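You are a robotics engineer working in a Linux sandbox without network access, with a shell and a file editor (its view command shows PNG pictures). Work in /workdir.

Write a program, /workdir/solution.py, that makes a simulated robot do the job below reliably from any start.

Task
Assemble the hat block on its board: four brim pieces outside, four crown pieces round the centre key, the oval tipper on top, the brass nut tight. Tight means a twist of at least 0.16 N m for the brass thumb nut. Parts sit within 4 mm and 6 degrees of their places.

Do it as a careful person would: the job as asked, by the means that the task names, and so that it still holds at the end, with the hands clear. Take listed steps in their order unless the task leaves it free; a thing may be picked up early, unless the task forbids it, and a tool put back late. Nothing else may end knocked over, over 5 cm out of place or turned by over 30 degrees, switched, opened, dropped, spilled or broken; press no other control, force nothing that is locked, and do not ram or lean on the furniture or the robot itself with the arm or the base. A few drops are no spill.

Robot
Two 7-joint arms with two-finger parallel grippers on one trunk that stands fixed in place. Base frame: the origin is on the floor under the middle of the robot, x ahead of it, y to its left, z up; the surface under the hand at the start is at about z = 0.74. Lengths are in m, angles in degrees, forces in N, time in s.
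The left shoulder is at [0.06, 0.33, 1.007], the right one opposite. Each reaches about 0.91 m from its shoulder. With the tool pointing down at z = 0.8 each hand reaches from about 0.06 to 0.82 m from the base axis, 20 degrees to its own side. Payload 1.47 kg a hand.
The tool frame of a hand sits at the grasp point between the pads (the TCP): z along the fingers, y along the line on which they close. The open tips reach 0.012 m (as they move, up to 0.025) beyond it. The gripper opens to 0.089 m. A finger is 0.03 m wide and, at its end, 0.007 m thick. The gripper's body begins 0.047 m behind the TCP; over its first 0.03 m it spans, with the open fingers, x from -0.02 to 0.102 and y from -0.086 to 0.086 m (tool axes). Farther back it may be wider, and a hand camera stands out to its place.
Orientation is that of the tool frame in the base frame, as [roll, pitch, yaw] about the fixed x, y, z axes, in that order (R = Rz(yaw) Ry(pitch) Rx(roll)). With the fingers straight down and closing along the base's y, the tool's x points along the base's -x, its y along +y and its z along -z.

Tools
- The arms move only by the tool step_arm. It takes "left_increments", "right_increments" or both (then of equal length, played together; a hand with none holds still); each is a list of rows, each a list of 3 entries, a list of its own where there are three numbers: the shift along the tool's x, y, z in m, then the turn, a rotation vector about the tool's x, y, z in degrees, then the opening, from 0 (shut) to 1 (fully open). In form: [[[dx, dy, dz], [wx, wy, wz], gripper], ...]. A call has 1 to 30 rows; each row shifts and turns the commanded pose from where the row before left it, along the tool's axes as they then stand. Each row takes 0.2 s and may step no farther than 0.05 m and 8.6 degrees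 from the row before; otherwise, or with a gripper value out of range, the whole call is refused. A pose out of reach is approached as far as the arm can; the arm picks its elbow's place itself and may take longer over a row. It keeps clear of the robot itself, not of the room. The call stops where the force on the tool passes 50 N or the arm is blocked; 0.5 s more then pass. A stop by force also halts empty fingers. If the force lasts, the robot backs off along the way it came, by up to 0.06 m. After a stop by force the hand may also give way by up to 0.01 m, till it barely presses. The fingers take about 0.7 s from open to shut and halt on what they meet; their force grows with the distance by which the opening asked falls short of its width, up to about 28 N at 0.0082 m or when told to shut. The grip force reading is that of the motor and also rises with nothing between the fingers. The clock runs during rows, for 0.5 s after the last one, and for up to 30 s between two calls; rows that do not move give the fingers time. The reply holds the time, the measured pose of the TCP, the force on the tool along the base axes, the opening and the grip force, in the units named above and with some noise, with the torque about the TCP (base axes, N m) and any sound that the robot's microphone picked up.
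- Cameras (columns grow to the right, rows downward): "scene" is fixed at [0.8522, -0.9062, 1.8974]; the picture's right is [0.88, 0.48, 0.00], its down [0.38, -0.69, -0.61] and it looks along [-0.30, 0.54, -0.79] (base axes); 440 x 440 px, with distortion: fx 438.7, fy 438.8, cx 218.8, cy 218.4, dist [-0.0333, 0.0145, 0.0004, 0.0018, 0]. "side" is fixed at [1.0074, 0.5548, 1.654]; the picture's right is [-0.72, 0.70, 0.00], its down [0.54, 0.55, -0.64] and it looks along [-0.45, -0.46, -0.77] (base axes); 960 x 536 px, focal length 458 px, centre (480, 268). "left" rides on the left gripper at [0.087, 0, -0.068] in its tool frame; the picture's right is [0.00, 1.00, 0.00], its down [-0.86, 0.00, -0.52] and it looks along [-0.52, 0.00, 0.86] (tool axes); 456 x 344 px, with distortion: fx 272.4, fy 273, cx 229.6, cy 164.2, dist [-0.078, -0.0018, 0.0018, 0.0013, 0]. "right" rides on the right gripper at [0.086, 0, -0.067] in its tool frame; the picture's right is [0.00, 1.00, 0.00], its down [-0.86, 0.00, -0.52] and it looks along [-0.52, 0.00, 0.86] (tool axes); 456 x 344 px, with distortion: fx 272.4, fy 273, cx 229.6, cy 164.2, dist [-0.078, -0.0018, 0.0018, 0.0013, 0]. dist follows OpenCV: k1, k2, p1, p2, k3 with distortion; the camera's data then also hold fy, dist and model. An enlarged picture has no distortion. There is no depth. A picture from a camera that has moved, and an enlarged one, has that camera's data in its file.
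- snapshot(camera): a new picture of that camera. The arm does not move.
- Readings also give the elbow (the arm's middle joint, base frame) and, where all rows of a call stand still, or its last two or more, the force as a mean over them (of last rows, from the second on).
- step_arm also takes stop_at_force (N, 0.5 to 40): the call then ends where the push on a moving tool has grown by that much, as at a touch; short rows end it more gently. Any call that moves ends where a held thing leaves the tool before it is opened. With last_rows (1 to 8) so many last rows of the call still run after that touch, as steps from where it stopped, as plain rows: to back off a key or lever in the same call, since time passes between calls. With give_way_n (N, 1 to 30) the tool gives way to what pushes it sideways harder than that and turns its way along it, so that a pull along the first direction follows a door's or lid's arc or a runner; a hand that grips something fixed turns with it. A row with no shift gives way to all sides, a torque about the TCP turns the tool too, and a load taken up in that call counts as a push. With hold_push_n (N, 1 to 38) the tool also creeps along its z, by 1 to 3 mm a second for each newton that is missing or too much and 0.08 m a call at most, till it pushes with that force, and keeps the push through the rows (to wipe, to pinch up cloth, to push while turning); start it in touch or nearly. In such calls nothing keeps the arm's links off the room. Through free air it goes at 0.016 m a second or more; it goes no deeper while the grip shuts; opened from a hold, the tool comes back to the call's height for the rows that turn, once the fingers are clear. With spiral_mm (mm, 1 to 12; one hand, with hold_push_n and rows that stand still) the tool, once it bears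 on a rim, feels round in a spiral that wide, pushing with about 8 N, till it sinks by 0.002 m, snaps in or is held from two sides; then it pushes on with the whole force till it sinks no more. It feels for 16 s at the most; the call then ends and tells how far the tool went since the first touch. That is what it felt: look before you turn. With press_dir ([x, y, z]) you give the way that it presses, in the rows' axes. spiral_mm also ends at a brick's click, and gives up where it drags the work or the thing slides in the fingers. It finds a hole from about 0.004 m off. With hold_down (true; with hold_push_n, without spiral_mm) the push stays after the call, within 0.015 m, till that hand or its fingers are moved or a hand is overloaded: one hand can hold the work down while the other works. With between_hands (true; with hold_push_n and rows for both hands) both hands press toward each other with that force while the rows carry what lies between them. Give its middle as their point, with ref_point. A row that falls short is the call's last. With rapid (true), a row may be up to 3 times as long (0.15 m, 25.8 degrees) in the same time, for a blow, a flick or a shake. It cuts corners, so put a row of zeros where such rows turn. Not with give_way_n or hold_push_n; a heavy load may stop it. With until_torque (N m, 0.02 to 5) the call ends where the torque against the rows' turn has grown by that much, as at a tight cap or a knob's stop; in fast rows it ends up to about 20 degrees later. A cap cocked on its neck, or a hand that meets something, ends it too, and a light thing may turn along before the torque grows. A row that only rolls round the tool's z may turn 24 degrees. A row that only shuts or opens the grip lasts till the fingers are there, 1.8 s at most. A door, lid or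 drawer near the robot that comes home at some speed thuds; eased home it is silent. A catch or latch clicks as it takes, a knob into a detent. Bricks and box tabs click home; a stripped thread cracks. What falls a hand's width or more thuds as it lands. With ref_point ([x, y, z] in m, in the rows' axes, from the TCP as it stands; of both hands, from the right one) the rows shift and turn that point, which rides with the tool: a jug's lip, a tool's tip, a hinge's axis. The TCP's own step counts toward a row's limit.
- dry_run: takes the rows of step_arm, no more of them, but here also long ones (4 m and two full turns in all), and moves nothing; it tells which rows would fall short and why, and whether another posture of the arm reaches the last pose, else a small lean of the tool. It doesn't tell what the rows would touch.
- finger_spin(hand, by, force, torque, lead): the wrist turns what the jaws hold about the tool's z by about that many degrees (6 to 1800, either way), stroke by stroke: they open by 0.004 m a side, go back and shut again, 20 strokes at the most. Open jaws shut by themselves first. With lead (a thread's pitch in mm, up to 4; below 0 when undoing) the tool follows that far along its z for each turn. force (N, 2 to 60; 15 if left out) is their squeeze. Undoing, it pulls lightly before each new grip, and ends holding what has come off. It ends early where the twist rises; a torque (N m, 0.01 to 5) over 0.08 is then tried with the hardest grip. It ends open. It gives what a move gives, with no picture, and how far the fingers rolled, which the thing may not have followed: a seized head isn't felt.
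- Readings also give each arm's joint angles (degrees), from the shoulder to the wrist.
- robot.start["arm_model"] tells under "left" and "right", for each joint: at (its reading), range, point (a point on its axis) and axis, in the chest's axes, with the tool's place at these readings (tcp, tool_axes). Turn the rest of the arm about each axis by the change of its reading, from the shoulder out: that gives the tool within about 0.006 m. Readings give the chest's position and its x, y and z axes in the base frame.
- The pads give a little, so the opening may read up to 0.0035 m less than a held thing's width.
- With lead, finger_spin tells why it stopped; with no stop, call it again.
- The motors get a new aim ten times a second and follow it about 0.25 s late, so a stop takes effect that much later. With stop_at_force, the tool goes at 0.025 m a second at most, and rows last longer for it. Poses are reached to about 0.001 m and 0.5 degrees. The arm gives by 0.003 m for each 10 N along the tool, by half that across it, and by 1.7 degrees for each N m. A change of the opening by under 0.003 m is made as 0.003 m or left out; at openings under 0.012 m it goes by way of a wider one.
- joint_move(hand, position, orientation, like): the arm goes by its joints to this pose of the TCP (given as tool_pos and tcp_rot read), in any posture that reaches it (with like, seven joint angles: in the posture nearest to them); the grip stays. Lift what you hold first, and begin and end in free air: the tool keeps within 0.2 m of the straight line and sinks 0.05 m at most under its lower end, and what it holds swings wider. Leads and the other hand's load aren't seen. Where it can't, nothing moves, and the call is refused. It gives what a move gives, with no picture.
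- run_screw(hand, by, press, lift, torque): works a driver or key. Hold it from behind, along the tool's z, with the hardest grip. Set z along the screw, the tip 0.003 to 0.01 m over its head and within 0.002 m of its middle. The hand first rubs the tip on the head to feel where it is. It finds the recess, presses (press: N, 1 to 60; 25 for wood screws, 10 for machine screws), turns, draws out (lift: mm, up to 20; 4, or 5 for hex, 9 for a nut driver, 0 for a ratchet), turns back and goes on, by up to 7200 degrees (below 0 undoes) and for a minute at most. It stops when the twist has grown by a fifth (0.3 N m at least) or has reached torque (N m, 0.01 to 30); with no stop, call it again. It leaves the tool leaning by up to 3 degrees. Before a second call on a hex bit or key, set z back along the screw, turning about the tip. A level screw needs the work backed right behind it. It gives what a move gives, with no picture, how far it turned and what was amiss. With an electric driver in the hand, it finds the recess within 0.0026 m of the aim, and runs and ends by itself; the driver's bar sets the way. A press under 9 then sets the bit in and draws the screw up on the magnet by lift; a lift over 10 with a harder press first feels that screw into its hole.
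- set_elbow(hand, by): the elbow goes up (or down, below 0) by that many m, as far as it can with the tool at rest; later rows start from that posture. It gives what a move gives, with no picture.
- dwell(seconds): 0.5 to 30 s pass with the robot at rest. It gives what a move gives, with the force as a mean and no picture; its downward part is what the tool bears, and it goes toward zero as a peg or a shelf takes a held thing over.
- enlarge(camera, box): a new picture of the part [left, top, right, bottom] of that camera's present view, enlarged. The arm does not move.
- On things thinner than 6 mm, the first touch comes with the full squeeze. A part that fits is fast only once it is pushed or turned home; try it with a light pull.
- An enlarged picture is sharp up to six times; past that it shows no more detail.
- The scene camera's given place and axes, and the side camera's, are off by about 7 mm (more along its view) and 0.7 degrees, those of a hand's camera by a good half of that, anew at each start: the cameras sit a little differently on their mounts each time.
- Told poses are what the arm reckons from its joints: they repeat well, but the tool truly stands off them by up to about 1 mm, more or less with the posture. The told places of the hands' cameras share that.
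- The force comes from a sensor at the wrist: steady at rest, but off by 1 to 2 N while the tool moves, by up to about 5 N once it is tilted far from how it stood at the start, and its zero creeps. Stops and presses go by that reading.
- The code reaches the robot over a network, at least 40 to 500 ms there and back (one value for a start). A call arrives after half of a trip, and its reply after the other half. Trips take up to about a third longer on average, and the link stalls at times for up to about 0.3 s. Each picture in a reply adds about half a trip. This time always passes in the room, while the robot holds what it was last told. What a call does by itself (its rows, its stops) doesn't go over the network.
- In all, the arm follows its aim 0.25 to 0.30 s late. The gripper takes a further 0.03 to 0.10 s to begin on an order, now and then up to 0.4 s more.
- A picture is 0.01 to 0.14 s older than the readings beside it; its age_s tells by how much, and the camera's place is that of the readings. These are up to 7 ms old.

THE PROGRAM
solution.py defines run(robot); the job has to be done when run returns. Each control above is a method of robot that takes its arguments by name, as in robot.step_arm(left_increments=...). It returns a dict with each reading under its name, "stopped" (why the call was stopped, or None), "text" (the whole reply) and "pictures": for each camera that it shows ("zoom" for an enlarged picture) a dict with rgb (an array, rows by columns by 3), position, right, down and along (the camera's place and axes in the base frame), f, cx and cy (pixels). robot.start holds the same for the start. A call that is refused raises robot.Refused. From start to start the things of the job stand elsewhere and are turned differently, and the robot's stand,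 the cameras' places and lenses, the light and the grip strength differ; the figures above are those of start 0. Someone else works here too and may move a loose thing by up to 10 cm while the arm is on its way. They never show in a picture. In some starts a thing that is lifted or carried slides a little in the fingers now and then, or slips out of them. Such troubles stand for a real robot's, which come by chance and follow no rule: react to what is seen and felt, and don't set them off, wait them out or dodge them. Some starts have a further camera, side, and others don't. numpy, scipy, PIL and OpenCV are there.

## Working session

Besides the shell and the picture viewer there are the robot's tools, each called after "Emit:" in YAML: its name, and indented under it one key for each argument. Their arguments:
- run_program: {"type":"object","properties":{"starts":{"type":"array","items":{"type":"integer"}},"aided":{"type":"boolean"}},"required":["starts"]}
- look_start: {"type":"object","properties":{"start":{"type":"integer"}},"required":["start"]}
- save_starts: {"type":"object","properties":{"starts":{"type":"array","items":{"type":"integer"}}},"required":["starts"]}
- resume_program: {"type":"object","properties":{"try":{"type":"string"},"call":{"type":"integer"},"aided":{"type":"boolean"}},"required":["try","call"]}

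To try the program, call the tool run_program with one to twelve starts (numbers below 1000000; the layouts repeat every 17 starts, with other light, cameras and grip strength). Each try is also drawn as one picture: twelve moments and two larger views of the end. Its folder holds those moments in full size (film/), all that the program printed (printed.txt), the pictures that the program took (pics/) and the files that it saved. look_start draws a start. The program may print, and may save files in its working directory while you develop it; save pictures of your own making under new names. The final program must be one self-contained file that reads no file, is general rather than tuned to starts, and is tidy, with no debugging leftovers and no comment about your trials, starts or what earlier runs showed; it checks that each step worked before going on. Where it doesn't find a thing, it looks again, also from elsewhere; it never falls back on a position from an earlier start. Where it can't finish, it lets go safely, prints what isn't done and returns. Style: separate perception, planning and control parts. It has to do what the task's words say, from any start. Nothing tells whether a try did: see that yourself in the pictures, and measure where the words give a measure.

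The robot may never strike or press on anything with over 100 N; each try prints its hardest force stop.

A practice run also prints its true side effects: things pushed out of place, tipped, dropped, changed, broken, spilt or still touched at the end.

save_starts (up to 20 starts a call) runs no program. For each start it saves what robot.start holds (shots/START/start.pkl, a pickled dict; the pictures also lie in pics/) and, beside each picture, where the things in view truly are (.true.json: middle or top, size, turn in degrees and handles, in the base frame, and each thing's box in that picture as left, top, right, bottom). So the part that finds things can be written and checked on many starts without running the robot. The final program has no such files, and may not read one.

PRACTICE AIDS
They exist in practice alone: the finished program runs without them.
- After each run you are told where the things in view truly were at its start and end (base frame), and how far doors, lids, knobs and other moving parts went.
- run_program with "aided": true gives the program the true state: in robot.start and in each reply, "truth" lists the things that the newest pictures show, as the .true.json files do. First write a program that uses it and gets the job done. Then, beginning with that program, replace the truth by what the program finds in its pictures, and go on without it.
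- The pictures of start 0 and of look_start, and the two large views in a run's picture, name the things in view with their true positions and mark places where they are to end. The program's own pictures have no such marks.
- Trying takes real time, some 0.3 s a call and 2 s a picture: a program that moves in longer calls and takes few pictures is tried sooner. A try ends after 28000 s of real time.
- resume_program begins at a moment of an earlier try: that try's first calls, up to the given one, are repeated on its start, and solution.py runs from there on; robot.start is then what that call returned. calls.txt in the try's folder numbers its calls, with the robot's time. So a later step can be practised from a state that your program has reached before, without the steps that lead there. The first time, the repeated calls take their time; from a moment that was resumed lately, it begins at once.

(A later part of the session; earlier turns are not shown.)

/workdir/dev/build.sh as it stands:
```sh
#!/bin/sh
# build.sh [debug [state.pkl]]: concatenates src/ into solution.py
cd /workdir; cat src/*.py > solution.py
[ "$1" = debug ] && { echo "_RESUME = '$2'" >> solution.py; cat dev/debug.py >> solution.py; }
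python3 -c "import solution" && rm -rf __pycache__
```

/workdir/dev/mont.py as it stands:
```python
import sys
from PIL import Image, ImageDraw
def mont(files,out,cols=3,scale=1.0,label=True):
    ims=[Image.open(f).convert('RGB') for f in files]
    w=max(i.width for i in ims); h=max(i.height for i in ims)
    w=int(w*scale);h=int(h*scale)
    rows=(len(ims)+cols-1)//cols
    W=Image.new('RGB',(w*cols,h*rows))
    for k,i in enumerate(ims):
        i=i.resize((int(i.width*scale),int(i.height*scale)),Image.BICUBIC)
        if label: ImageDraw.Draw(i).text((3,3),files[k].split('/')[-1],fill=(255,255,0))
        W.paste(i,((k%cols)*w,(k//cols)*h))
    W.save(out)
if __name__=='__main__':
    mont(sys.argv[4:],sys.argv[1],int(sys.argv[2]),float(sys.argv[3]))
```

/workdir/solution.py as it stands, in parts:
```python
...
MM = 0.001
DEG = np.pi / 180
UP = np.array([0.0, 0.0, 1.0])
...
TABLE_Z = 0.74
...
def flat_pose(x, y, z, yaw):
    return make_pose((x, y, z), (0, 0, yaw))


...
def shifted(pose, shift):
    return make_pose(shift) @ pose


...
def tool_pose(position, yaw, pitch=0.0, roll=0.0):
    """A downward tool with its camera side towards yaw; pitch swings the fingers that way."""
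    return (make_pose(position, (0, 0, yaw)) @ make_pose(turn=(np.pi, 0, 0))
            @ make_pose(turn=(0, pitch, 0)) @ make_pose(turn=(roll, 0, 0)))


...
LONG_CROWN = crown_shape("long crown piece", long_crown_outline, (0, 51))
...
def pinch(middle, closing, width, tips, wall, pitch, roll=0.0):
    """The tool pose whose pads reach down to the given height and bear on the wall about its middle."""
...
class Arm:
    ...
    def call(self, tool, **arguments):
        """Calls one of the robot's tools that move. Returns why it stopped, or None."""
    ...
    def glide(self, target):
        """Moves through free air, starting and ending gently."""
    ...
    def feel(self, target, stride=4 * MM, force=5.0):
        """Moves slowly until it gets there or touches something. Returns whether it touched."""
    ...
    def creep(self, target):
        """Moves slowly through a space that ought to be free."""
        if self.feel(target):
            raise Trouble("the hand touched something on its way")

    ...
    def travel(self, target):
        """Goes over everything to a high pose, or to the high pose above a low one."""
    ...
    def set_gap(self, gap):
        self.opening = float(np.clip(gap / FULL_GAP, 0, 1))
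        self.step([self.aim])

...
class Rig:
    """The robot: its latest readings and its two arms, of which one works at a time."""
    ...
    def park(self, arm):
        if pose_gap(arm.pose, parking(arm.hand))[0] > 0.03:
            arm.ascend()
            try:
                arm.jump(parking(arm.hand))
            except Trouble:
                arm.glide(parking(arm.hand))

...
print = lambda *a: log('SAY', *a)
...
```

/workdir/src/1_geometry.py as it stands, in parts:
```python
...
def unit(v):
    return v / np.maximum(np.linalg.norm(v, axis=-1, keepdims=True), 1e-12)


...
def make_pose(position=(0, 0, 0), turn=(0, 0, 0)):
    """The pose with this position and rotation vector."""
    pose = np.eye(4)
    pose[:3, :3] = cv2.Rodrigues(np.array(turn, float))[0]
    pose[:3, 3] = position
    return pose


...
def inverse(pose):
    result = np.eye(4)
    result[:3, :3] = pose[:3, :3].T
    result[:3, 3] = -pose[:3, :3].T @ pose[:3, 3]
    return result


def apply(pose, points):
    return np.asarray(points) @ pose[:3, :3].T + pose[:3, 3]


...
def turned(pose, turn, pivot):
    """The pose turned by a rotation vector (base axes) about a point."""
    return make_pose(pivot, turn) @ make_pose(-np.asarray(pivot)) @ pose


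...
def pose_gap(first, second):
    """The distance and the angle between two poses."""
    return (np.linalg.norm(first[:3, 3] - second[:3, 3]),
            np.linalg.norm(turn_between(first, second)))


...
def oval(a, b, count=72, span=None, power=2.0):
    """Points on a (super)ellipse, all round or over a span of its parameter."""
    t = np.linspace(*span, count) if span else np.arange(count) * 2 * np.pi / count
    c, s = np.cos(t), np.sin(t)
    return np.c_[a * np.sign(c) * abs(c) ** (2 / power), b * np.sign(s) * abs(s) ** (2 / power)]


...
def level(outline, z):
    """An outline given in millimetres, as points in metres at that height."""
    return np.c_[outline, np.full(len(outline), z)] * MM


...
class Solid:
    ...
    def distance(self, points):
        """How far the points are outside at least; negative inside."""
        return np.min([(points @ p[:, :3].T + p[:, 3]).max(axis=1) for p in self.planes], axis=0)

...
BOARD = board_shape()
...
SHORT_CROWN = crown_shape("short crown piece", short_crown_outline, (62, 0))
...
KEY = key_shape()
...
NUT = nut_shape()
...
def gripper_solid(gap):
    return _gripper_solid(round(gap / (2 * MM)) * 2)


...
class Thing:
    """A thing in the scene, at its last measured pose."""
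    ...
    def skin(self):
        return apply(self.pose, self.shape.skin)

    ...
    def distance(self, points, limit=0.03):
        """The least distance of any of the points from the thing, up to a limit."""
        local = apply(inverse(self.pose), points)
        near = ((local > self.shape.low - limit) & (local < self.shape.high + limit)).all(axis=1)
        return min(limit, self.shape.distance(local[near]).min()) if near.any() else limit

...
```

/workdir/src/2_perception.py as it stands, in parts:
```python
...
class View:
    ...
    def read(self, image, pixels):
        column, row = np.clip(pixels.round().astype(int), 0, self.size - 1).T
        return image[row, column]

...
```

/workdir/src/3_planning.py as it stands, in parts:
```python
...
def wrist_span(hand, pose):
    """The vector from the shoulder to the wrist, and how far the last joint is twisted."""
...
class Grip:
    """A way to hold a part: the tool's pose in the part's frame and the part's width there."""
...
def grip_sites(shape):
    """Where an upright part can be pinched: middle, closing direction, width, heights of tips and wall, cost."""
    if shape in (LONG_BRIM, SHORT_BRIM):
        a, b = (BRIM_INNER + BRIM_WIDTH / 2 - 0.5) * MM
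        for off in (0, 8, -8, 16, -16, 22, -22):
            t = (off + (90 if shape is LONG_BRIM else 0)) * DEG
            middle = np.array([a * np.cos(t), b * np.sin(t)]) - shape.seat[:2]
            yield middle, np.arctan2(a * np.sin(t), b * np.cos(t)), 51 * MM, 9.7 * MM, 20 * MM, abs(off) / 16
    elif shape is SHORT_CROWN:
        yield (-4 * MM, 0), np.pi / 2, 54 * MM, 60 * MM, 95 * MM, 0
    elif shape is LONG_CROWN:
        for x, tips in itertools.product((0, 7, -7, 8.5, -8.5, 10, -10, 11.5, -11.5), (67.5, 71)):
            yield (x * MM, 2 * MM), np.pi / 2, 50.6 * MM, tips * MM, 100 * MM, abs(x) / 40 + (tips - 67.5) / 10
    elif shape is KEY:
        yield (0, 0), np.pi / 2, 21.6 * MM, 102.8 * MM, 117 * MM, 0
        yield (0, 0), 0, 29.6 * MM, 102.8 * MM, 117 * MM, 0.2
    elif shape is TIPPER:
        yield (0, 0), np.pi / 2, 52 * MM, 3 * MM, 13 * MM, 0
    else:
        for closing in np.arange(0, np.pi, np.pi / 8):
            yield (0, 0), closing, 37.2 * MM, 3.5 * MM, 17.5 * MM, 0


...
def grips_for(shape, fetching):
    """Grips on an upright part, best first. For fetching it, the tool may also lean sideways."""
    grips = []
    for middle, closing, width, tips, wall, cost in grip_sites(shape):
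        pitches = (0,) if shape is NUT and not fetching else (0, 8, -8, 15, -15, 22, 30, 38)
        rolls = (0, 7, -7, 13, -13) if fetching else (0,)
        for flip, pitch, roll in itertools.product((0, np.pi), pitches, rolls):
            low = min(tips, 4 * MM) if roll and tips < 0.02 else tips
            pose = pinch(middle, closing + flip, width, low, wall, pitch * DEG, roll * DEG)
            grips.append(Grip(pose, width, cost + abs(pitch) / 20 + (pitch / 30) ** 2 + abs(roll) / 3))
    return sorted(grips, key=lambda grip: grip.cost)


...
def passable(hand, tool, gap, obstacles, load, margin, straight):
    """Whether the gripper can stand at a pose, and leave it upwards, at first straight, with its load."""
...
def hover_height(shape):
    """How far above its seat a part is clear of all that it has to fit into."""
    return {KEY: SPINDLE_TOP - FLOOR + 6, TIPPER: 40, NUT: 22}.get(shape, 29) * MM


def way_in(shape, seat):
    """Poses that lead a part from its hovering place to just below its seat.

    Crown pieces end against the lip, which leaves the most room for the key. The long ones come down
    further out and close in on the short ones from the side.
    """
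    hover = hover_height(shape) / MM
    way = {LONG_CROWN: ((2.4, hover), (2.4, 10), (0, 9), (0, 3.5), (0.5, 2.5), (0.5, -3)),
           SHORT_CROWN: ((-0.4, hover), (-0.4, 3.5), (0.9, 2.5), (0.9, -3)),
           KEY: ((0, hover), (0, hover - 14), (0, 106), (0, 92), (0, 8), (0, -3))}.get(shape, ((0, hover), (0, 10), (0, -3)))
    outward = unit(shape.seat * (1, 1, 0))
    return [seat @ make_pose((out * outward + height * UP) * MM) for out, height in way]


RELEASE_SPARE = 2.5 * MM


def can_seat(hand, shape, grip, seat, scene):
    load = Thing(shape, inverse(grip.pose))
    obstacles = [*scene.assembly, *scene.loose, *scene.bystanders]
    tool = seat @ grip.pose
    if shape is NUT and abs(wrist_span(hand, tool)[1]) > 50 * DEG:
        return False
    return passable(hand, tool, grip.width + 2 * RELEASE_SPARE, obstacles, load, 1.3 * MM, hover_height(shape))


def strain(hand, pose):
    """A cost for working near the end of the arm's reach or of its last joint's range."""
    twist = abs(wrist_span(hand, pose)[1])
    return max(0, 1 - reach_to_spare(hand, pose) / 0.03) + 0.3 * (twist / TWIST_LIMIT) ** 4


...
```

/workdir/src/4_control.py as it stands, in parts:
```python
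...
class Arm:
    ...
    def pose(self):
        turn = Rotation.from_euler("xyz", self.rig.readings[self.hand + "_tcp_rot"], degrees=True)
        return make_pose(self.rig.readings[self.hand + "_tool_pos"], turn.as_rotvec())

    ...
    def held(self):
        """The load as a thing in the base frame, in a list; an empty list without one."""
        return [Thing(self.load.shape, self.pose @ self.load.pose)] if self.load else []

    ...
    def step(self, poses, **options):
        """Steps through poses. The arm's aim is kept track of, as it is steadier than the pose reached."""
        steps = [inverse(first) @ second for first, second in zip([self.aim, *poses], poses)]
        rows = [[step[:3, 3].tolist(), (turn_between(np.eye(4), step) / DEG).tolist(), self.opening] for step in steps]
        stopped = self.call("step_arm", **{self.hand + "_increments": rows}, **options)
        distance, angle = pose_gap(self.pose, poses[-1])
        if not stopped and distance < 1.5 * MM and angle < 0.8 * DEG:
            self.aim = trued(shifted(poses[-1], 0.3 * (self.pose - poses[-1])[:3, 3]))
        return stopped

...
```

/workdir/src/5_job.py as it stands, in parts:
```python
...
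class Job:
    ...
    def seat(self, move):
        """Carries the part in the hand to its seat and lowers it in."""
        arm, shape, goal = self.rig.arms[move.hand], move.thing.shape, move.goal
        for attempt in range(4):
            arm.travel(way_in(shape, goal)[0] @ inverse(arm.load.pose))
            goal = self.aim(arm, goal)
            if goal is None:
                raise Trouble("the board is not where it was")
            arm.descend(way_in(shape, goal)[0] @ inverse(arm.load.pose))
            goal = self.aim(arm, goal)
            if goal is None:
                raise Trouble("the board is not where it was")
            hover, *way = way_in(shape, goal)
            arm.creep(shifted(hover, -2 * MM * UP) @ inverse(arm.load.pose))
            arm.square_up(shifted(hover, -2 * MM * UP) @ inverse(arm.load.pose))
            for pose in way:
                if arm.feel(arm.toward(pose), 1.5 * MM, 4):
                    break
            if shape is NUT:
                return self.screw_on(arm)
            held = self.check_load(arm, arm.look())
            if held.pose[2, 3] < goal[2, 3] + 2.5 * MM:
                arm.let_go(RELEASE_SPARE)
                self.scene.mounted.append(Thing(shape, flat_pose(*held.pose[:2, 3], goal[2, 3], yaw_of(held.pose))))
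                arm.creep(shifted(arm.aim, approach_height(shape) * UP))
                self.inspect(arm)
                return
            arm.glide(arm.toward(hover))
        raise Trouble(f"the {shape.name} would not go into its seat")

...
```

```bash
cd /workdir; cut -c1-230 runs/012_start1/printed.txt | grep -v '  gap \|snug' | awk 'NR<=34'; echo ...; cut -c1-330 runs/012_start1/printed.txt | grep 'PLAN\|SAY\|TRUE\|stopped\|sound\|UPDATE' | grep -v 'force on the tool changed'
```

```text
[44 71] UPDATE True 14 missing ['long crown piece'] cpu 9.1
[44 71] CAL (3.9 0.9 2.5|-0.3 0.2 0.0) (2.5 -1.2 10.4|-0.2 -0.0 -0.2)
[88 153]   asm True 0.54 [538.2  71.8 739.5] 94.54  cpu 0.5
[88 153] UPDATE True 14 missing [] cpu 3.6
[88 153] PLAN long brim piece left at [0.383 0.41 ] c0.0 p0 r0 g(0,11) o73 seat[0.44 0.06] cpu 0.3
[94 166]   loose 0.95 [383.  410.9 751.5] -87.0
[98 177]   feel  (0.7 0.3 0.2|-0.1 -0.0 0.2) e (0.4 -0.4 0.0|-0.2 0.2 0.0) [0.  0.1 0. ] 
[99 177]   loose 0.92 [382.9 410.7 751.5] -86.9
[100 179]   feel  (0.9 0.6 -0.0|-0.1 -0.0 0.1) e (0.7 -0.0 -0.1|-0.2 0.2 -0.1) [-0.2  0.4 -0.1] 
[101 181]   feel  (1.4 0.4 -0.2|-0.1 -0.0 0.1) e (1.3 -0.1 -0.3|-0.2 0.2 -0.1) [0.2 0.2 0.6] 
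[108 196]   held 0.90 (-0.2 -0.1 0.0|0.4 -0.1 -0.1) cpu 0.1
[108 196]   asm True 0.65 [537.3  71.  740.6] 94.53  cpu 0.1
[111 206]   feel  (0.1 0.2 0.5|0.4 0.0 0.1) e (-0.1 -0.2 1.0|0.3 0.2 -0.0) [-0.1 -0.1 -1.8] 
[112 206]   held 0.95 (-0.2 -0.2 -0.4|-0.4 0.3 0.1) cpu 0.0
[112 206]   asm True 0.80 [537.5  70.8 740. ] 94.53  cpu 0.0
[113 208]   feel  (0.1 0.6 0.7|0.2 -0.1 0.4) e (-0.0 0.2 1.3|0.1 0.1 0.2) [-0.1  0.2 -1.7] 
[117 213]   square (-0.4 0.4 0.2|0.2 -0.2 0.3)
[118 216]   feel  (0.3 0.6 -0.1|0.2 -0.2 0.3) e (-0.1 0.3 1.0|0.1 0.0 0.1) [-0.1  0.2 -1.6] 
[119 219]   stopped step_arm stopped in row 9 (left hand): the force on the tool changed by as much as was asked; the commanded pose now lies on the row's line, as far along as th
[119 219]   feel TOUCH (0.2 0.2 2.9|0.1 -0.2 0.3) e (0.0 0.0 0.0|0.0 0.0 0.0) [-0.3  0.2  0.5] [23.1, 14.3, 13.1, 131.9, -6.9, 34.1, -43.4]
[120 219]   held 0.93 (-0.2 -0.2 -0.2|-0.2 0.4 0.1) cpu 0.0
[122 223]   feel  (-0.8 -0.3 -0.6|0.0 -0.0 -0.0) e (-0.8 -0.3 -0.6|0.0 0.0 0.0) [-0.3  0.  -0.2] 
[127 228]   asm True 0.79 [538.2  70.5 740.7] 92.97 (-2.7 -0.1 0.0|0.0 0.0 1.7) cpu 0.1
[127 228] TRUE board [0.537, 0.072] -87.0 lbp(-2.2 -0.2 -0.8|2 t0)
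[127 228] PLAN long brim piece left at [0.533 0.397] c0.0 p0 r0 g(0,11) o73 seat[0.64 0.08] cpu 0.1
[132 236]   loose 0.95 [532.  397.3 751.5] -84.1
[136 246]   feel  (-1.1 0.2 -1.1|0.3 0.4 0.1) e (-0.7 -0.4 -1.3|0.1 0.2 0.1) [-0.4 -0.1  0.1] 
[137 246]   loose 0.96 [531.4 397.2 751.5] -84.1
[138 248]   feel  (0.9 0.3 0.7|-0.1 -0.3 0.1) e (0.1 -0.1 -0.6|0.0 -0.1 0.2) [0.1 0.1 0.3] 
[139 250]   feel  (0.4 0.3 0.9|-0.2 -0.3 0.1) e (-0.2 0.0 -0.2|-0.1 -0.1 0.2) [ 0.  -0.3  0.1] 
[145 261]   held 0.96 (0.2 -0.3 1.2|-0.1 -0.1 0.3) cpu 0.0
[145 261]   asm True 0.71 [538.   71.6 739.8] 92.98 (-2.8 -0.2 0.0|0.0 0.0 1.7) cpu 0.1
[148 271]   feel  (-0.1 -0.5 0.3|0.1 -0.4 -0.0) e (-0.1 -0.2 -0.6|0.1 -0.2 0.1) [-0.2 -0.1 -1.7] 
[149 271]   held 0.95 (0.1 -0.8 0.8|-0.1 -0.1 0.4) cpu 0.0
...
[44 71] UPDATE True 14 missing ['long crown piece'] cpu 9.1
[88 153] UPDATE True 14 missing [] cpu 3.6
[88 153] PLAN long brim piece left at [0.383 0.41 ] c0.0 p0 r0 g(0,11) o73 seat[0.44 0.06] cpu 0.3
[127 228] TRUE board [0.537, 0.072] -87.0 lbp(-2.2 -0.2 -0.8|2 t0)
[127 228] PLAN long brim piece left at [0.533 0.397] c0.0 p0 r0 g(0,11) o73 seat[0.64 0.08] cpu 0.1
[164 293] TRUE board [0.537, 0.072] -87.0 lbp(-2.2 -0.2 -0.8|2 t0) lbp(-1.1 0.7 -0.8|0 t0)
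[164 293] PLAN short brim piece left at [0.693 0.337] c0.0 p0 r0 g(7,-0) o73 seat[ 0.54 -0.05] cpu 0.1
[201 358] TRUE board [0.537, 0.072] -87.0 lbp(-2.2 -0.2 -0.8|2 t0) lbp(-1.1 0.7 -0.8|0 t0) sbp(1.8 2.7 -0.8|1 t0)
[201 358] PLAN short brim piece left at [0.723 0.553] c0.0 p0 r0 g(7,0) o73 seat[0.53 0.19] cpu 0.0
[239 425] TRUE board [0.537, 0.072] -87.0 lbp(-2.2 -0.2 -0.8|2 t0) lbp(-1.1 0.7 -0.8|0 t0) sbp(1.8 2.7 -0.8|1 t0) sbp(0.7 0.8 -0.8|0 t0)
[239 425] PLAN short crown piece right at [ 0.457 -0.488] c0.0 p0 r0 g(-4,-0) o76 seat[0.54 0.01] cpu 0.2
[249 440] SAY Trouble with the short crown piece: the short crown piece is not where it was.
[259 452] UPDATE True 3 missing [] cpu 1.0
[259 452] PLAN short crown piece right at [ 0.5   -0.457] c0.0 p0 r0 g(-4,-0) o76 seat[0.54 0.01] cpu 0.0
[293 511] TRUE board [0.537, 0.072] -87.0 lbp(-2.2 -0.2 -0.8|2 t0) lbp(-1.1 0.7 -0.8|0 t0) sbp(1.8 2.7 -0.8|1 t0) sbp(0.7 0.8 -0.8|0 t0) scp(0.3 -1.4 -0.3|0 t0)
[293 511] PLAN short crown piece right at [ 0.541 -0.208] c0.0 p0 r0 g(-4,0) o76 seat[0.53 0.13] cpu 0.0
[332 578] TRUE board [0.537, 0.072] -87.0 lbp(-2.2 -0.2 -0.8|2 t0) lbp(-1.1 0.7 -0.8|0 t0) sbp(1.8 2.7 -0.8|1 t0) sbp(0.7 0.8 -0.8|0 t0) scp(0.3 -1.4 -0.3|0 t0) scp(0.3 -0.4 -0.3|-1 t0)
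[332 578] PLAN long crown piece right at [ 0.689 -0.192] c1.1 p8 r-0 g(-12,2) o73 seat[0.49 0.07] cpu 0.5
[347 606]   stopped step_arm stopped in row 19 (right hand): the held thing left the tool; the commanded pose is now the measured one
[347 606]   sound ['heard: thud']
[347 606] SAY Trouble with the long crown piece: the part left the fingers.
[356 617] UPDATE True 3 missing ['long crown piece'] cpu 1.3
[400 683] UPDATE True 14 missing ['long crown piece'] cpu 3.8
[444 755] UPDATE True 14 missing ['long crown piece', 'tipper'] cpu 3.8
[488 829] UPDATE True 14 missing ['long crown piece', 'tipper'] cpu 3.3
[488 829] PLAN long crown piece right at [ 0.697 -0.293] c1.1 p8 r-0 g(12,2) o73 seat[0.59 0.07] cpu 0.3
[507 868] SAY Trouble with the long crown piece: the hand touched something on its way.
[507 868] END TRUE board [0.537, 0.072] -87.0 lbp(-2.2 -0.2 -0.8|2 t0) lbp(-1.1 0.7 -0.8|0 t0) sbp(1.8 2.7 -0.8|1 t0) sbp(0.7 0.8 -0.8|0 t0) scp(0.3 -1.4 -0.3|0 t0) scp(0.3 -0.4 -0.3|-1 t0) lcp(-0.9 4.9 91.7|1 t19)
```

View /workdir/runs/012_start1/film.png

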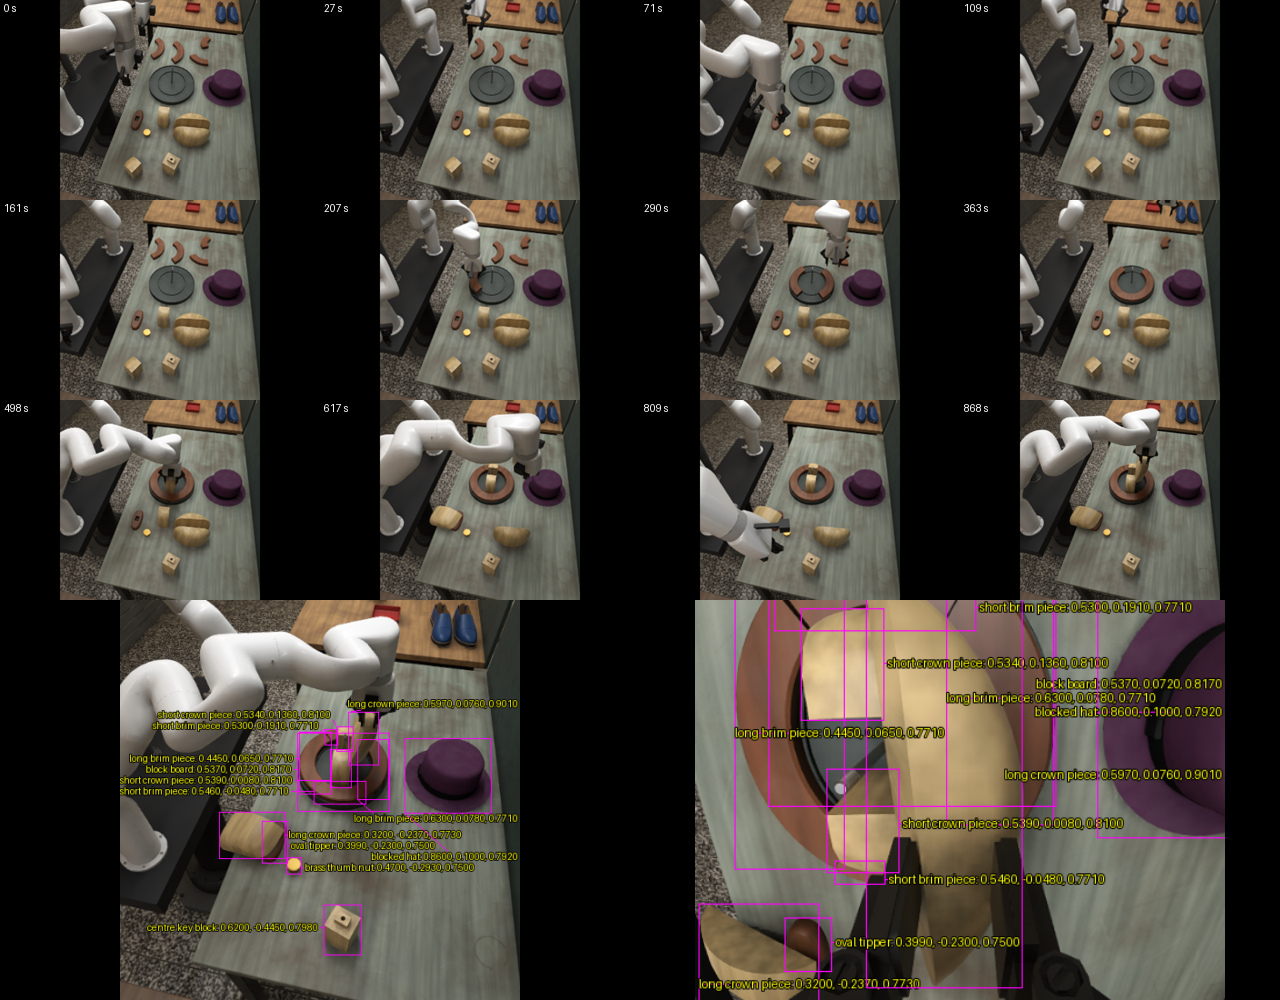

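```bash
cd /workdir; cut -c1-230 runs/012_start1/printed.txt | awk -F'[[ ]' '($2>=332 && $2<=347) || $2>=488' | grep -v TRUE; grep -n . runs/012_start1/calls.txt | sed -n 338,349p | cut -c1-250; ls runs/012_start1/ | tail -22; python3 dev/mont.py m1.png 2 0.6 runs/012_start1/o342_loose.jpg runs/012_start1/o50*_held.jpg 2>&1 | tail -1
```

```text
[332 578]   asm True 0.86 [538.   71.2 741. ] 92.82 (-0.6 1.6 0.0|0.0 0.0 0.5) (0.1 -0.9 0.0|-0.1 0.0 0.2) (0.4 0.1 0.0|0.0 0.0 -0.5) cpu 0.2
[332 578] PLAN long crown piece right at [ 0.689 -0.192] c1.1 p8 r-0 g(-12,2) o73 seat[0.49 0.07] cpu 0.5
[335 584]   gap 89.0 -> 88.8 e (0.2 -0.1 -0.2|0.2 0.1 0.0) [ 0.1 -0.4  0.1]
[337 585]   loose 0.86 [ 688.3 -192.3  790. ] 7.1
[338 586]   gap 72.6 -> 72.9 e (0.1 -0.5 0.3|0.0 -0.0 0.1) [0.1 0.  0.2]
[340 591]   feel  (-0.8 -0.1 0.6|-0.3 -0.1 0.1) e (-1.0 0.1 0.7|-0.0 0.0 0.2) [-0.1 -0.3  0.3] 
[341 591]   loose 0.82 [ 688.8 -192.3  790. ] 7.2
[342 593]   feel  (-0.7 0.1 0.4|-0.3 -0.1 0.1) e (-1.1 0.4 0.6|0.0 0.0 0.1) [ 0.2 -0.1  0.2] 
[343 596]   feel  (-0.1 -0.7 -0.1|-0.3 -0.1 0.1) e (-0.8 -0.2 0.3|0.0 0.0 0.1) [-0.2 -0.4  0.9] 
[344 598]   gap 0.0 -> 44.6 e (-1.0 -0.1 1.3|0.2 0.0 0.0) [-0.1 -1.3  0.8]
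[347 606]   stopped step_arm stopped in row 19 (right hand): the held thing left the tool; the commanded pose is now the measured one
[347 606]   sound ['heard: thud']
[347 606] SAY Trouble with the long crown piece: the part left the fingers.
[488 829]   asm True 0.71 [538.6  71.9 739.9] 92.81 (-0.3 1.7 0.0|0.0 0.0 0.5) (0.3 -1.0 0.0|-0.1 0.0 0.1) (0.3 0.1 0.0|0.0 0.0 -0.5) cpu 0.6
[488 829] UPDATE True 14 missing ['long crown piece', 'tipper'] cpu 3.3
[488 829] PLAN long crown piece right at [ 0.697 -0.293] c1.1 p8 r-0 g(12,2) o73 seat[0.59 0.07] cpu 0.3
[491 839]   gap 89.0 -> 88.8 e (0.2 -0.2 0.1|0.1 0.2 -0.1) [0.6 0.1 0.5]
[493 840]   loose 0.91 [ 697.5 -292.7  790. ] -174.6
[494 842]   gap 72.6 -> 72.9 e (-0.0 0.2 0.4|0.1 0.0 -0.0) [ 0.1 -0.2  0.5]
[496 846]   feel  (0.0 0.1 -0.2|0.0 -0.2 -0.1) e (-0.0 0.3 0.1|0.1 0.0 -0.1) [0.2 0.1 0.4] 
[497 846]   loose 0.91 [ 697.6 -292.6  790. ] -174.5
[498 848]   feel  (-0.6 -0.1 -0.1|0.0 -0.2 -0.2) e (-0.7 0.1 0.2|0.1 0.0 -0.1) [ 0.4 -0.3  0.2] 
[499 851]   feel  (0.0 -0.3 0.2|-0.1 -0.2 -0.2) e (-0.4 -0.0 0.5|0.0 -0.0 -0.1) [ 0.1 -0.2  0.5] 
[500 853]   gap 0.0 -> 45.9 e (-0.3 0.5 0.9|-0.1 -0.1 0.1) [0.4 0.6 0.5]
[505 862]   held 0.73 (-0.4 0.1 1.3|-1.8 -2.1 -1.3) cpu 0.1
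[505 862]   asm True 0.78 [538.7  72.2 740.9] 92.82 (-0.4 1.7 0.0|0.0 0.0 0.5) (0.3 -1.0 0.0|-0.1 0.0 0.1) (0.3 0.1 0.0|0.0 0.0 -0.5) cpu 0.2
[505 862]   snug (0.4 0.4 0.0|0.0 0.0 -0.3) cpu 0.0
[507 868]   stopped step_arm stopped in row 16 (right hand): the force on the tool changed by as much as was asked; the commanded pose now lies on the row's line, as far along as 
[507 868]   feel TOUCH (4.1 -2.3 86.4|-0.0 -1.2 -0.4) e (0.0 0.0 0.0|0.0 0.0 0.0) [ 4.5 -1.6  5.4] [19.1, 38.6, 22.4, 65.8, -5.3, 72.7, -53.3]
[507 868] SAY Trouble with the long crown piece: the hand touched something on its way.
338:338 586.4 s step_arm
339:339 587.5 s step_arm
340:340 591.0 s step_arm
341:341 591.2 s snapshot
342:342 592.9 s step_arm
343:343 595.8 s step_arm
344:344 597.6 s step_arm
345:345 599.0 s step_arm
346:346 601.7 s step_arm
347:347 606.0 s step_arm
348:348 607.1 s step_arm
349:349 610.0 s joint_move
o316_held.jpg
o325_held.jpg
o332_asm.jpg
o337_loose.jpg
o341_loose.jpg
o493_loose.jpg
o497_loose.jpg
o505_asm.jpg
o505_held.jpg
pics
printed.txt
solution.py
state0088.pkl
state0127.pkl
state0164.pkl
state0201.pkl
state0239.pkl
state0259.pkl
state0293.pkl
state0332.pkl
state0488.pkl
views.pkl
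FileNotFoundError: [Errno 2] No such file or directory: 'runs/012_start1/o342_loose.jpg'
```

```bash
cd /workdir; python3 dev/mont.py m1.png 2 0.7 runs/012_start1/o497_loose.jpg runs/012_start1/o505_held.jpg 2>&1 | tail -1; grep -n 'LONG_CROWN\|0.66' src/3_planning.py | head
```

```text
143:    elif shape is LONG_CROWN:
212:    return 0.055 if shape in (SHORT_CROWN, LONG_CROWN) else 0.04
227:    way = {LONG_CROWN: ((2.4, hover), (2.4, 10), (0, 9), (0, 3.5), (0.5, 2.5), (0.5, -3)),
```

View /workdir/m1.png

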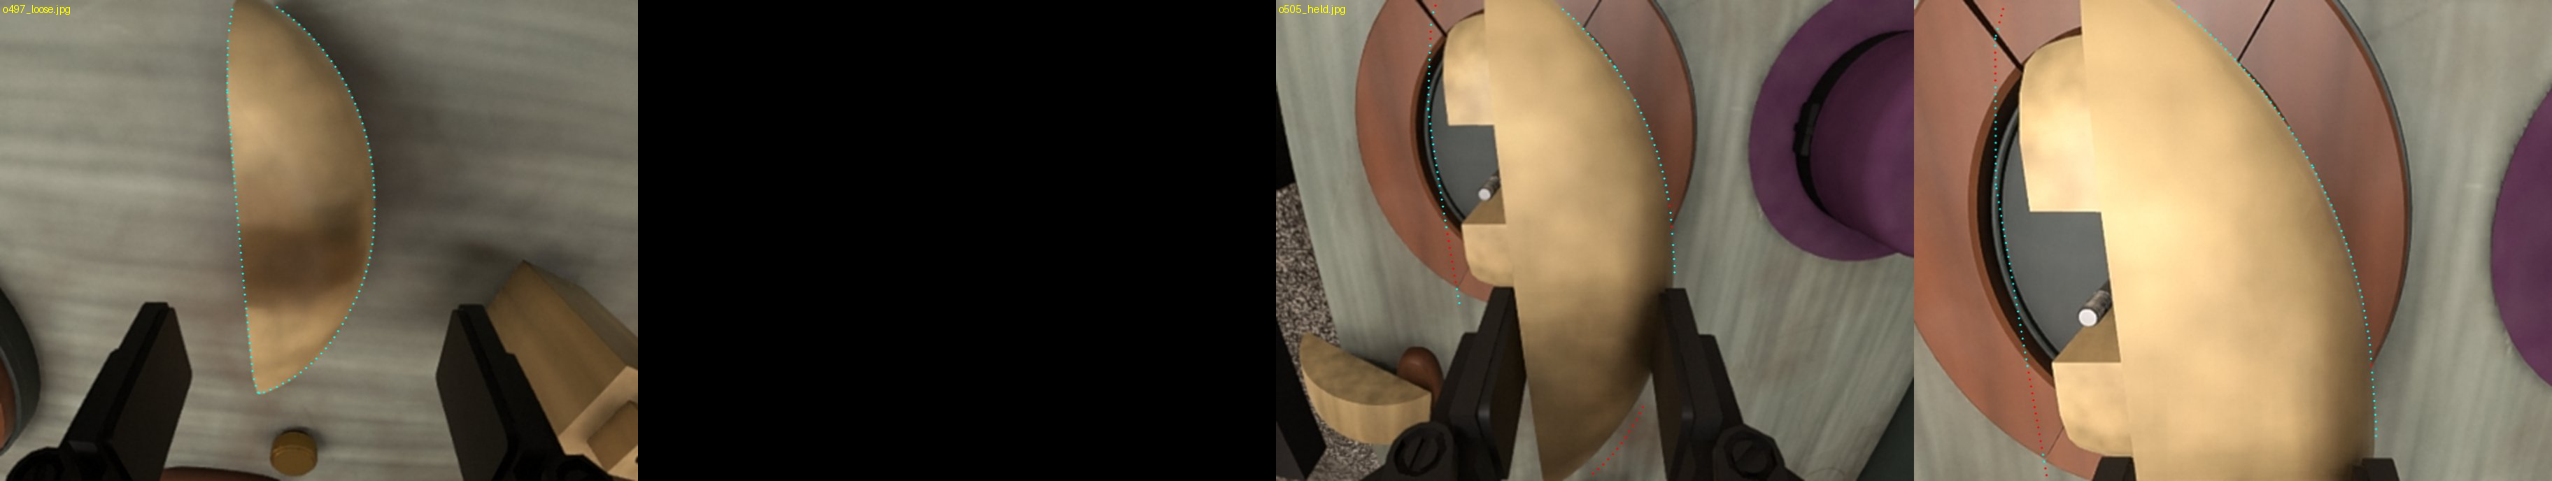

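```bash
cd /workdir; export OMP_NUM_THREADS=1 OPENBLAS_NUM_THREADS=1; cat > dev/exp2.py <<'E'

def run(robot):
    rig=Rig(robot); arm=rig.arms['right']; rig.park(rig.arms['left'])
    def truth(near):
        T=[t for t in robot.snapshot(camera='right')['truth'] if t['name']=='long crown piece']
        t=min(T,key=lambda t:np.linalg.norm(np.array(t['centre'][:2])-near[:2]))
        P=flat_pose(0,0,0,t['yaw']*DEG); P[:3,3]=np.array(t['centre'])-P[:3,:3]@LONG_CROWN.middle
        return t,P
    near=np.array([0.696,-0.292,0.79])
    arm.travel(tool_pose((0.62,-0.29,0.95),0)); arm.glide(tool_pose((0.62,-0.29,0.95),0))
    for x,tips,pitch in ((0,45,0),(13,55,0),(13,60,0),(13,63,0),(13,66,0),(0,66,0)):
        t,P=truth(near); near=np.array(t['centre']); P[2,3]=TABLE_Z
        if (t.get('tilt') or 0)>5: print('fallen',t); break
        G=pinch((x*MM,2.5*MM),np.pi/2+np.pi,51*MM,tips*MM,100*MM,pitch*DEG)
        tool=P@G
        arm.set_gap(0.075); arm.glide(shifted(tool,0.075*UP)); arm.creep(tool)
        arm.set_gap(0); g0=arm.gap; f0=rig.readings['right_finger_force']
        arm.glide(shifted(arm.aim,0.015*UP)); g1=arm.gap
        t1,_=truth(near)
        arm.call('dwell',seconds=25); t2,_=truth(near)
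        print(x,tips,pitch,'gap %.1f %.1f %.1f'%(g0*1e3,g1*1e3,arm.gap*1e3),f0,arm.force,[(u['centre'],u['yaw'],u.get('tilt')) for u in (t,t1,t2)])
        arm.feel(shifted(arm.aim,-0.018*UP),1.5*MM,3)
        arm.set_gap(0.07); arm.glide(shifted(arm.aim,0.08*UP))
    print(' '*2600)
E
cat src/*.py dev/exp2.py > solution.py
```

```text
(no output)
```

Emit:
run_program:
  starts: [1]
  aided: true

```text
start 1: the program ran to its end; ended at 264 s after 76 calls; force stops 0; side effects: none; picture: runs/013_start1/film.png
truly, at the start (base frame, m): block board middle [0.537, 0.072, 0.817], turned -87.0 degrees; long brim piece middle [0.38, 0.411, 0.751], turned -87.0 degrees; long brim piece middle [0.53, 0.398, 0.751], turned -84.0 degrees; short brim piece middle [0.69, 0.338, 0.751], turned -116.0 degrees; short brim piece middle [0.72, 0.555, 0.751], turned 172.0 degrees; short crown piece middle [0.456, -0.488, 0.79], turned 149.0 degrees; short crown piece middle [0.54, -0.208, 0.79], turned -86.0 degrees; long crown piece middle [0.687, -0.191, 0.79], turned 7.0 degrees; long crown piece middle [0.696, -0.292, 0.79], turned -174.0 degrees; centre key block middle [0.62, -0.445, 0.798], turned 161.0 degrees; oval tipper middle [0.399, -0.225, 0.75], turned -91.0 degrees; brass thumb nut middle [0.47, -0.293, 0.75], turned 175.0 degrees
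truly, at the end (base frame, m): block board middle [0.537, 0.072, 0.817], turned -87.0 degrees; long brim piece middle [0.38, 0.411, 0.751], turned -87.0 degrees; long brim piece middle [0.53, 0.398, 0.751], turned -84.0 degrees; short brim piece middle [0.69, 0.338, 0.751], turned -116.0 degrees; short brim piece middle [0.72, 0.555, 0.751], turned 172.0 degrees; short crown piece middle [0.456, -0.488, 0.79], turned 149.0 degrees; short crown piece middle [0.54, -0.208, 0.79], turned -86.0 degrees; long crown piece middle [0.687, -0.191, 0.79], turned 7.0 degrees; long crown piece middle [0.692, -0.289, 0.79], turned -173.0 degrees; centre key block middle [0.62, -0.445, 0.798], turned 161.0 degrees; oval tipper middle [0.399, -0.225, 0.75], turned -91.0 degrees; brass thumb nut middle [0.47, -0.293, 0.75], turned 175.0 degrees; blocked hat middle [0.86, 0.1, 0.792], turned -90.0 degrees
```

```bash
cd /workdir; cut -c1-260 runs/013_start1/printed.txt | grep -v '^ *$'
```

```text
0 45 0 gap 52.5 52.5 52.5 27.4 [-0.1  0.2 -3.2] [([0.696, -0.292, 0.79], -174.0, 0), ([0.695, -0.292, 0.805], -174.0, 0), ([0.696, -0.292, 0.805], -174.0, 0)]
13 55 0 gap 50.2 50.2 50.2 27.9 [ 0.3 -0.2 -3.2] [([0.696, -0.292, 0.79], -174.0, 0), ([0.696, -0.292, 0.805], -173.0, 2), ([0.696, -0.292, 0.805], -173.0, 2)]
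13 60 0 gap 48.8 48.5 48.5 27.6 [-0.4  0.4 -3.1] [([0.696, -0.292, 0.79], -174.0, 0), ([0.696, -0.293, 0.804], -174.0, 2), ([0.696, -0.293, 0.804], -174.0, 3)]
13 63 0 gap 47.9 47.5 47.5 27.3 [-0.2  0.1 -3.1] [([0.696, -0.291, 0.79], -174.0, 0), ([0.696, -0.292, 0.803], -174.0, 3), ([0.696, -0.292, 0.803], -174.0, 3)]
13 66 0 gap 47.9 47.2 47.2 27.2 [-0.1 -0.2 -2.4] [([0.695, -0.29, 0.79], -173.0, 0), ([0.693, -0.291, 0.799], -173.0, 8), ([0.693, -0.291, 0.799], -173.0, 8)]
0 66 0 gap 46.9 46.5 45.9 27.2 [ 0.   0.3 -2.6] [([0.693, -0.289, 0.79], -173.0, 0), ([0.69, -0.291, 0.802], -174.0, 9), ([0.69, -0.291, 0.802], -174.0, 9)]
```

```bash
cd /workdir; export OMP_NUM_THREADS=1 OPENBLAS_NUM_THREADS=1
cat > /tmp/a.py <<'E'
exec(open('/workdir/dev/lib.py').read())
import re
E=[]
for l in open('/workdir/runs/012_start1/printed.txt'):
    m=re.match(r'\[(\d+) .*feel  \(.*?\) e \((.*?)\|(.*?)\)',l)
    if m: E.append([int(m[1])]+[float(x) for x in m[2].split()+m[3].split()])
E=np.array(E); print(len(E),'std',E[:,1:].std(0).round(2),'mean',E[:,1:].mean(0).round(2))
k=np.flatnonzero(np.diff(E[:,0])<=2); print(len(k),'diff std/sqrt2',((E[k+1]-E[k])[:,1:].std(0)/2**.5).round(2))
sp=level(oval(4,4,24),0); S=np.concatenate([sp+[0,0,z*MM] for z in np.arange(30,154.1,1)])
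B=Thing(BOARD,np.eye(4)); sh=[Thing(SHORT_CROWN,flat_pose(0,0,0,t)@make_pose(SHORT_CROWN.seat+[0.0006,0,0])) for t in (0,np.pi)]
for lean in (0,2,2.5,3,4):
  for x in (12.5,13.5,14.5):
    G=pinch((x*MM,2.9*MM),np.pi/2,52.8*MM,44*MM,100*MM,0)
    P=turned(make_pose(LONG_CROWN.seat),(-lean*DEG,0,0),(0,.0275,.0203)); P=shifted(P,(0,0,.0535*lean*DEG))
    T=P@G; out=[]
    for gap in (52,58,60):
        g=gripper_solid(gap*MM); loc=apply(inverse(T),S)
        d=[(loc@p[:,:3].T+p[:,3]).max(1).min()*1e3 for p in g.planes]
        out.append('jaw %.1f palm %.1f short %.1f'%(min(d[:6]),d[6],1e3*min(t.distance(apply(T,g.skin)) for t in sh)))
    print(lean,x,' | '.join(out))
E
python3 /tmp/a.py
```

```text
52 std [0.62 0.53 0.93 0.12 0.13 0.14] mean [-0.23  0.18  0.17 -0.   -0.    0.01]
24 diff std/sqrt2 [0.25 0.2  0.28 0.04 0.08 0.07]
0 12.5 jaw 0.2 palm -0.7 short 3.3 | jaw -0.8 palm -0.7 short 3.3 | jaw -1.2 palm -0.7 short 3.3
0 13.5 jaw 1.1 palm -0.6 short 2.3 | jaw 0.1 palm -0.6 short 2.3 | jaw -0.2 palm -0.6 short 2.3
0 14.5 jaw 2.1 palm -0.4 short 1.3 | jaw 1.1 palm -0.4 short 1.3 | jaw 0.7 palm -0.4 short 1.3
2 12.5 jaw 1.3 palm 3.5 short 3.3 | jaw 0.2 palm 3.5 short 3.3 | jaw -0.1 palm 3.5 short 3.3
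2 13.5 jaw 2.2 palm 3.6 short 2.3 | jaw 1.2 palm 3.6 short 2.3 | jaw 0.8 palm 3.6 short 2.3
2 14.5 jaw 3.1 palm 3.8 short 1.3 | jaw 2.1 palm 3.8 short 1.3 | jaw 1.7 palm 3.8 short 1.3
2.5 12.5 jaw 1.5 palm 4.5 short 3.3 | jaw 0.5 palm 4.5 short 3.3 | jaw 0.2 palm 4.5 short 3.3
2.5 13.5 jaw 2.5 palm 4.6 short 2.3 | jaw 1.4 palm 4.6 short 2.3 | jaw 1.1 palm 4.6 short 2.3
2.5 14.5 jaw 3.4 palm 4.8 short 1.3 | jaw 2.4 palm 4.8 short 1.3 | jaw 2.0 palm 4.8 short 1.3
3 12.5 jaw 1.5 palm 5.6 short 3.3 | jaw 0.8 palm 5.6 short 3.3 | jaw 0.5 palm 5.6 short 3.3
3 13.5 jaw 2.5 palm 5.7 short 2.3 | jaw 1.7 palm 5.7 short 2.3 | jaw 1.4 palm 5.7 short 2.3
3 14.5 jaw 3.5 palm 5.8 short 1.3 | jaw 2.6 palm 5.8 short 1.3 | jaw 2.3 palm 5.8 short 1.3
4 12.5 jaw 1.5 palm 7.6 short 3.3 | jaw 1.5 palm 7.6 short 3.3 | jaw 1.1 palm 7.6 short 3.3
4 13.5 jaw 2.5 palm 7.7 short 2.3 | jaw 2.4 palm 7.7 short 2.3 | jaw 2.0 palm 7.7 short 2.3
4 14.5 jaw 3.5 palm 7.9 short 1.3 | jaw 3.2 palm 7.9 short 1.3 | jaw 2.9 palm 7.9 short 1.3
```

```bash
cd /workdir; export OMP_NUM_THREADS=1 OPENBLAS_NUM_THREADS=1; python3 - <<'E'
p='src/3_planning.py'; s=open(p).read()
s=s.replace('''        for x, tips in itertools.product((0, 7, -7, 8.5, -8.5, 10, -10, 11.5, -11.5), (67.5, 71)):
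            yield (x * MM, 2 * MM), np.pi / 2, 50.6 * MM, tips * MM, 100 * MM, abs(x) / 40 + (tips - 67.5) / 10
''','''        for x in (0, 13.8, -13.8):
            yield (x * MM, 2.9 * MM), np.pi / 2, 52.8 * MM, 45.5 * MM, 100 * MM, abs(x) / 40
''')
s=s.replace('''            grips.append(Grip(pose, width, cost + abs(pitch) / 20 + (pitch / 30) ** 2 + abs(roll) / 3))
''','''            if shape.distance(apply(pose, body)).min() > 2 * MM:
                grips.append(Grip(pose, width, cost + abs(pitch) / 20 + (pitch / 30) ** 2 + abs(roll) / 3))
''')
s=s.replace('''    grips = []
    for middle, closing''','''    grips, skin = [], gripper_solid(0.05).skin
    body = skin[skin[:, 2] < -0.045][::3]
    for middle, closing''')
a=s.index('def way_in('); b=s.index('def strain(')
s=s[:a]+'''def way_in(shape, seat):
    """Poses that lead a part from its hovering place into its seat.

    Crown pieces end against the lip, which leaves the most room for the key. The long ones come down
    further out and close in on the short ones from the side, leaning outwards on their outer foot so
    that the gripper's body passes the spindle.
    """
    hover = hover_height(shape) / MM
    way = {LONG_CROWN: ((2.2, hover), (2.2, 10), (0, 9), (0, 3), (0.5, 2), (0.5, 0)),
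           SHORT_CROWN: ((-0.4, hover), (-0.4, 12), (-0.4, 3), (0.9, 2), (0.9, 0)),
           KEY: ((0, hover), (0, hover - 14), (0, 106), (0, 92), (0, 50), (0, 8), (0, 0))
           }.get(shape, ((0, hover), (0, 11), (0, 0)))
    lean = turned(np.eye(4), (-3 * DEG * (shape is LONG_CROWN), 0, 0), (0, shape.high[1], 0))
    outward = unit(shape.seat * (1, 1, 0))
    return [seat @ make_pose((out * outward + height * UP) * MM) @ lean for out, height in way]


RELEASE_SPARE = 2.5 * MM


def can_seat(hand, shape, grip, seat, scene):
    load = Thing(shape, inverse(grip.pose))
    obstacles = [*scene.assembly, *scene.loose, *scene.bystanders]
    tool = way_in(shape, seat)[-1] @ grip.pose
    if shape is NUT and abs(wrist_span(hand, tool)[1]) > 50 * DEG:
        return False
    return passable(hand, tool, grip.width + 2 * RELEASE_SPARE, obstacles, load, 0.7 * MM, hover_height(shape))


'''+s[b:]
open(p,'w').write(s)

p='src/4_control.py'; s=open(p).read()
s=s.replace('''        stopped = self.call("step_arm", **{self.hand + "_increments": rows}, **options)
''','''        trust = min(1.0, 0.4 + pose_gap(self.aim, poses[-1])[0] / 0.05)
        stopped = self.call("step_arm", **{self.hand + "_increments": rows}, **options)
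''')
s=s.replace("if not stopped and distance < 1.5 * MM and","if not stopped and distance < 3 * MM and")
s=s.replace("0.3 * (self.pose - poses[-1])","trust * (self.pose - poses[-1])")
open(p,'w').write(s)

p='src/5_job.py'; s=open(p).read()
s=s.replace('''            for pose in way:
''','''            for pose in [*way[:-1], shifted(way[-1], -3 * MM * UP)]:
''')
s=s.replace("            if held.pose[2, 3] < goal[2, 3] + 2.5 * MM:","            if held.pose[2, 3] < way[-1][2, 3] + 2.5 * MM:")
open(p,'w').write(s)
E
dev/build.sh debug /workdir/runs/012_start1/state0332.pkl
```

```text
(no output)
```

Emit:
resume_program:
  try: "012_start1"
  call: 332
  aided: true

```text
start 1: the program ran to its end; ended at 895 s after 199 calls; force stops 0; side effects: hat tipper is still touched; picture: runs/014_start1/film.png
truly, at the start (base frame, m): block board middle [0.537, 0.072, 0.817], turned -87.0 degrees; long brim piece middle [0.38, 0.411, 0.751], turned -87.0 degrees; long brim piece middle [0.53, 0.398, 0.751], turned -84.0 degrees; short brim piece middle [0.69, 0.338, 0.751], turned -116.0 degrees; short brim piece middle [0.72, 0.555, 0.751], turned 172.0 degrees; short crown piece middle [0.456, -0.488, 0.79], turned 149.0 degrees; short crown piece middle [0.54, -0.208, 0.79], turned -86.0 degrees; long crown piece middle [0.687, -0.191, 0.79], turned 7.0 degrees; long crown piece middle [0.696, -0.292, 0.79], turned -174.0 degrees; centre key block middle [0.62, -0.445, 0.798], turned 161.0 degrees; oval tipper middle [0.399, -0.225, 0.75], turned -91.0 degrees; brass thumb nut middle [0.47, -0.293, 0.75], turned 175.0 degrees
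truly, at the end (base frame, m): block board middle [0.537, 0.072, 0.817], turned -87.0 degrees; long brim piece middle [0.445, 0.065, 0.771], turned 95.0 degrees; long brim piece middle [0.63, 0.078, 0.771], turned -87.0 degrees; short brim piece middle [0.546, -0.048, 0.771], turned -86.0 degrees; short brim piece middle [0.53, 0.191, 0.771], turned 93.0 degrees; short crown piece middle [0.539, 0.008, 0.81], turned -87.0 degrees; short crown piece middle [0.534, 0.136, 0.81], turned 92.0 degrees; long crown piece middle [0.482, 0.07, 0.81], turned 93.0 degrees; long crown piece middle [0.592, 0.075, 0.81], turned -88.0 degrees; centre key block middle [0.537, 0.073, 0.818], turned -87.0 degrees; oval tipper middle [0.537, 0.072, 0.91], turned -87.0 degrees; brass thumb nut middle [0.47, -0.293, 0.75], turned 175.0 degrees; blocked hat middle [0.86, 0.1, 0.792], turned -90.0 degrees
```

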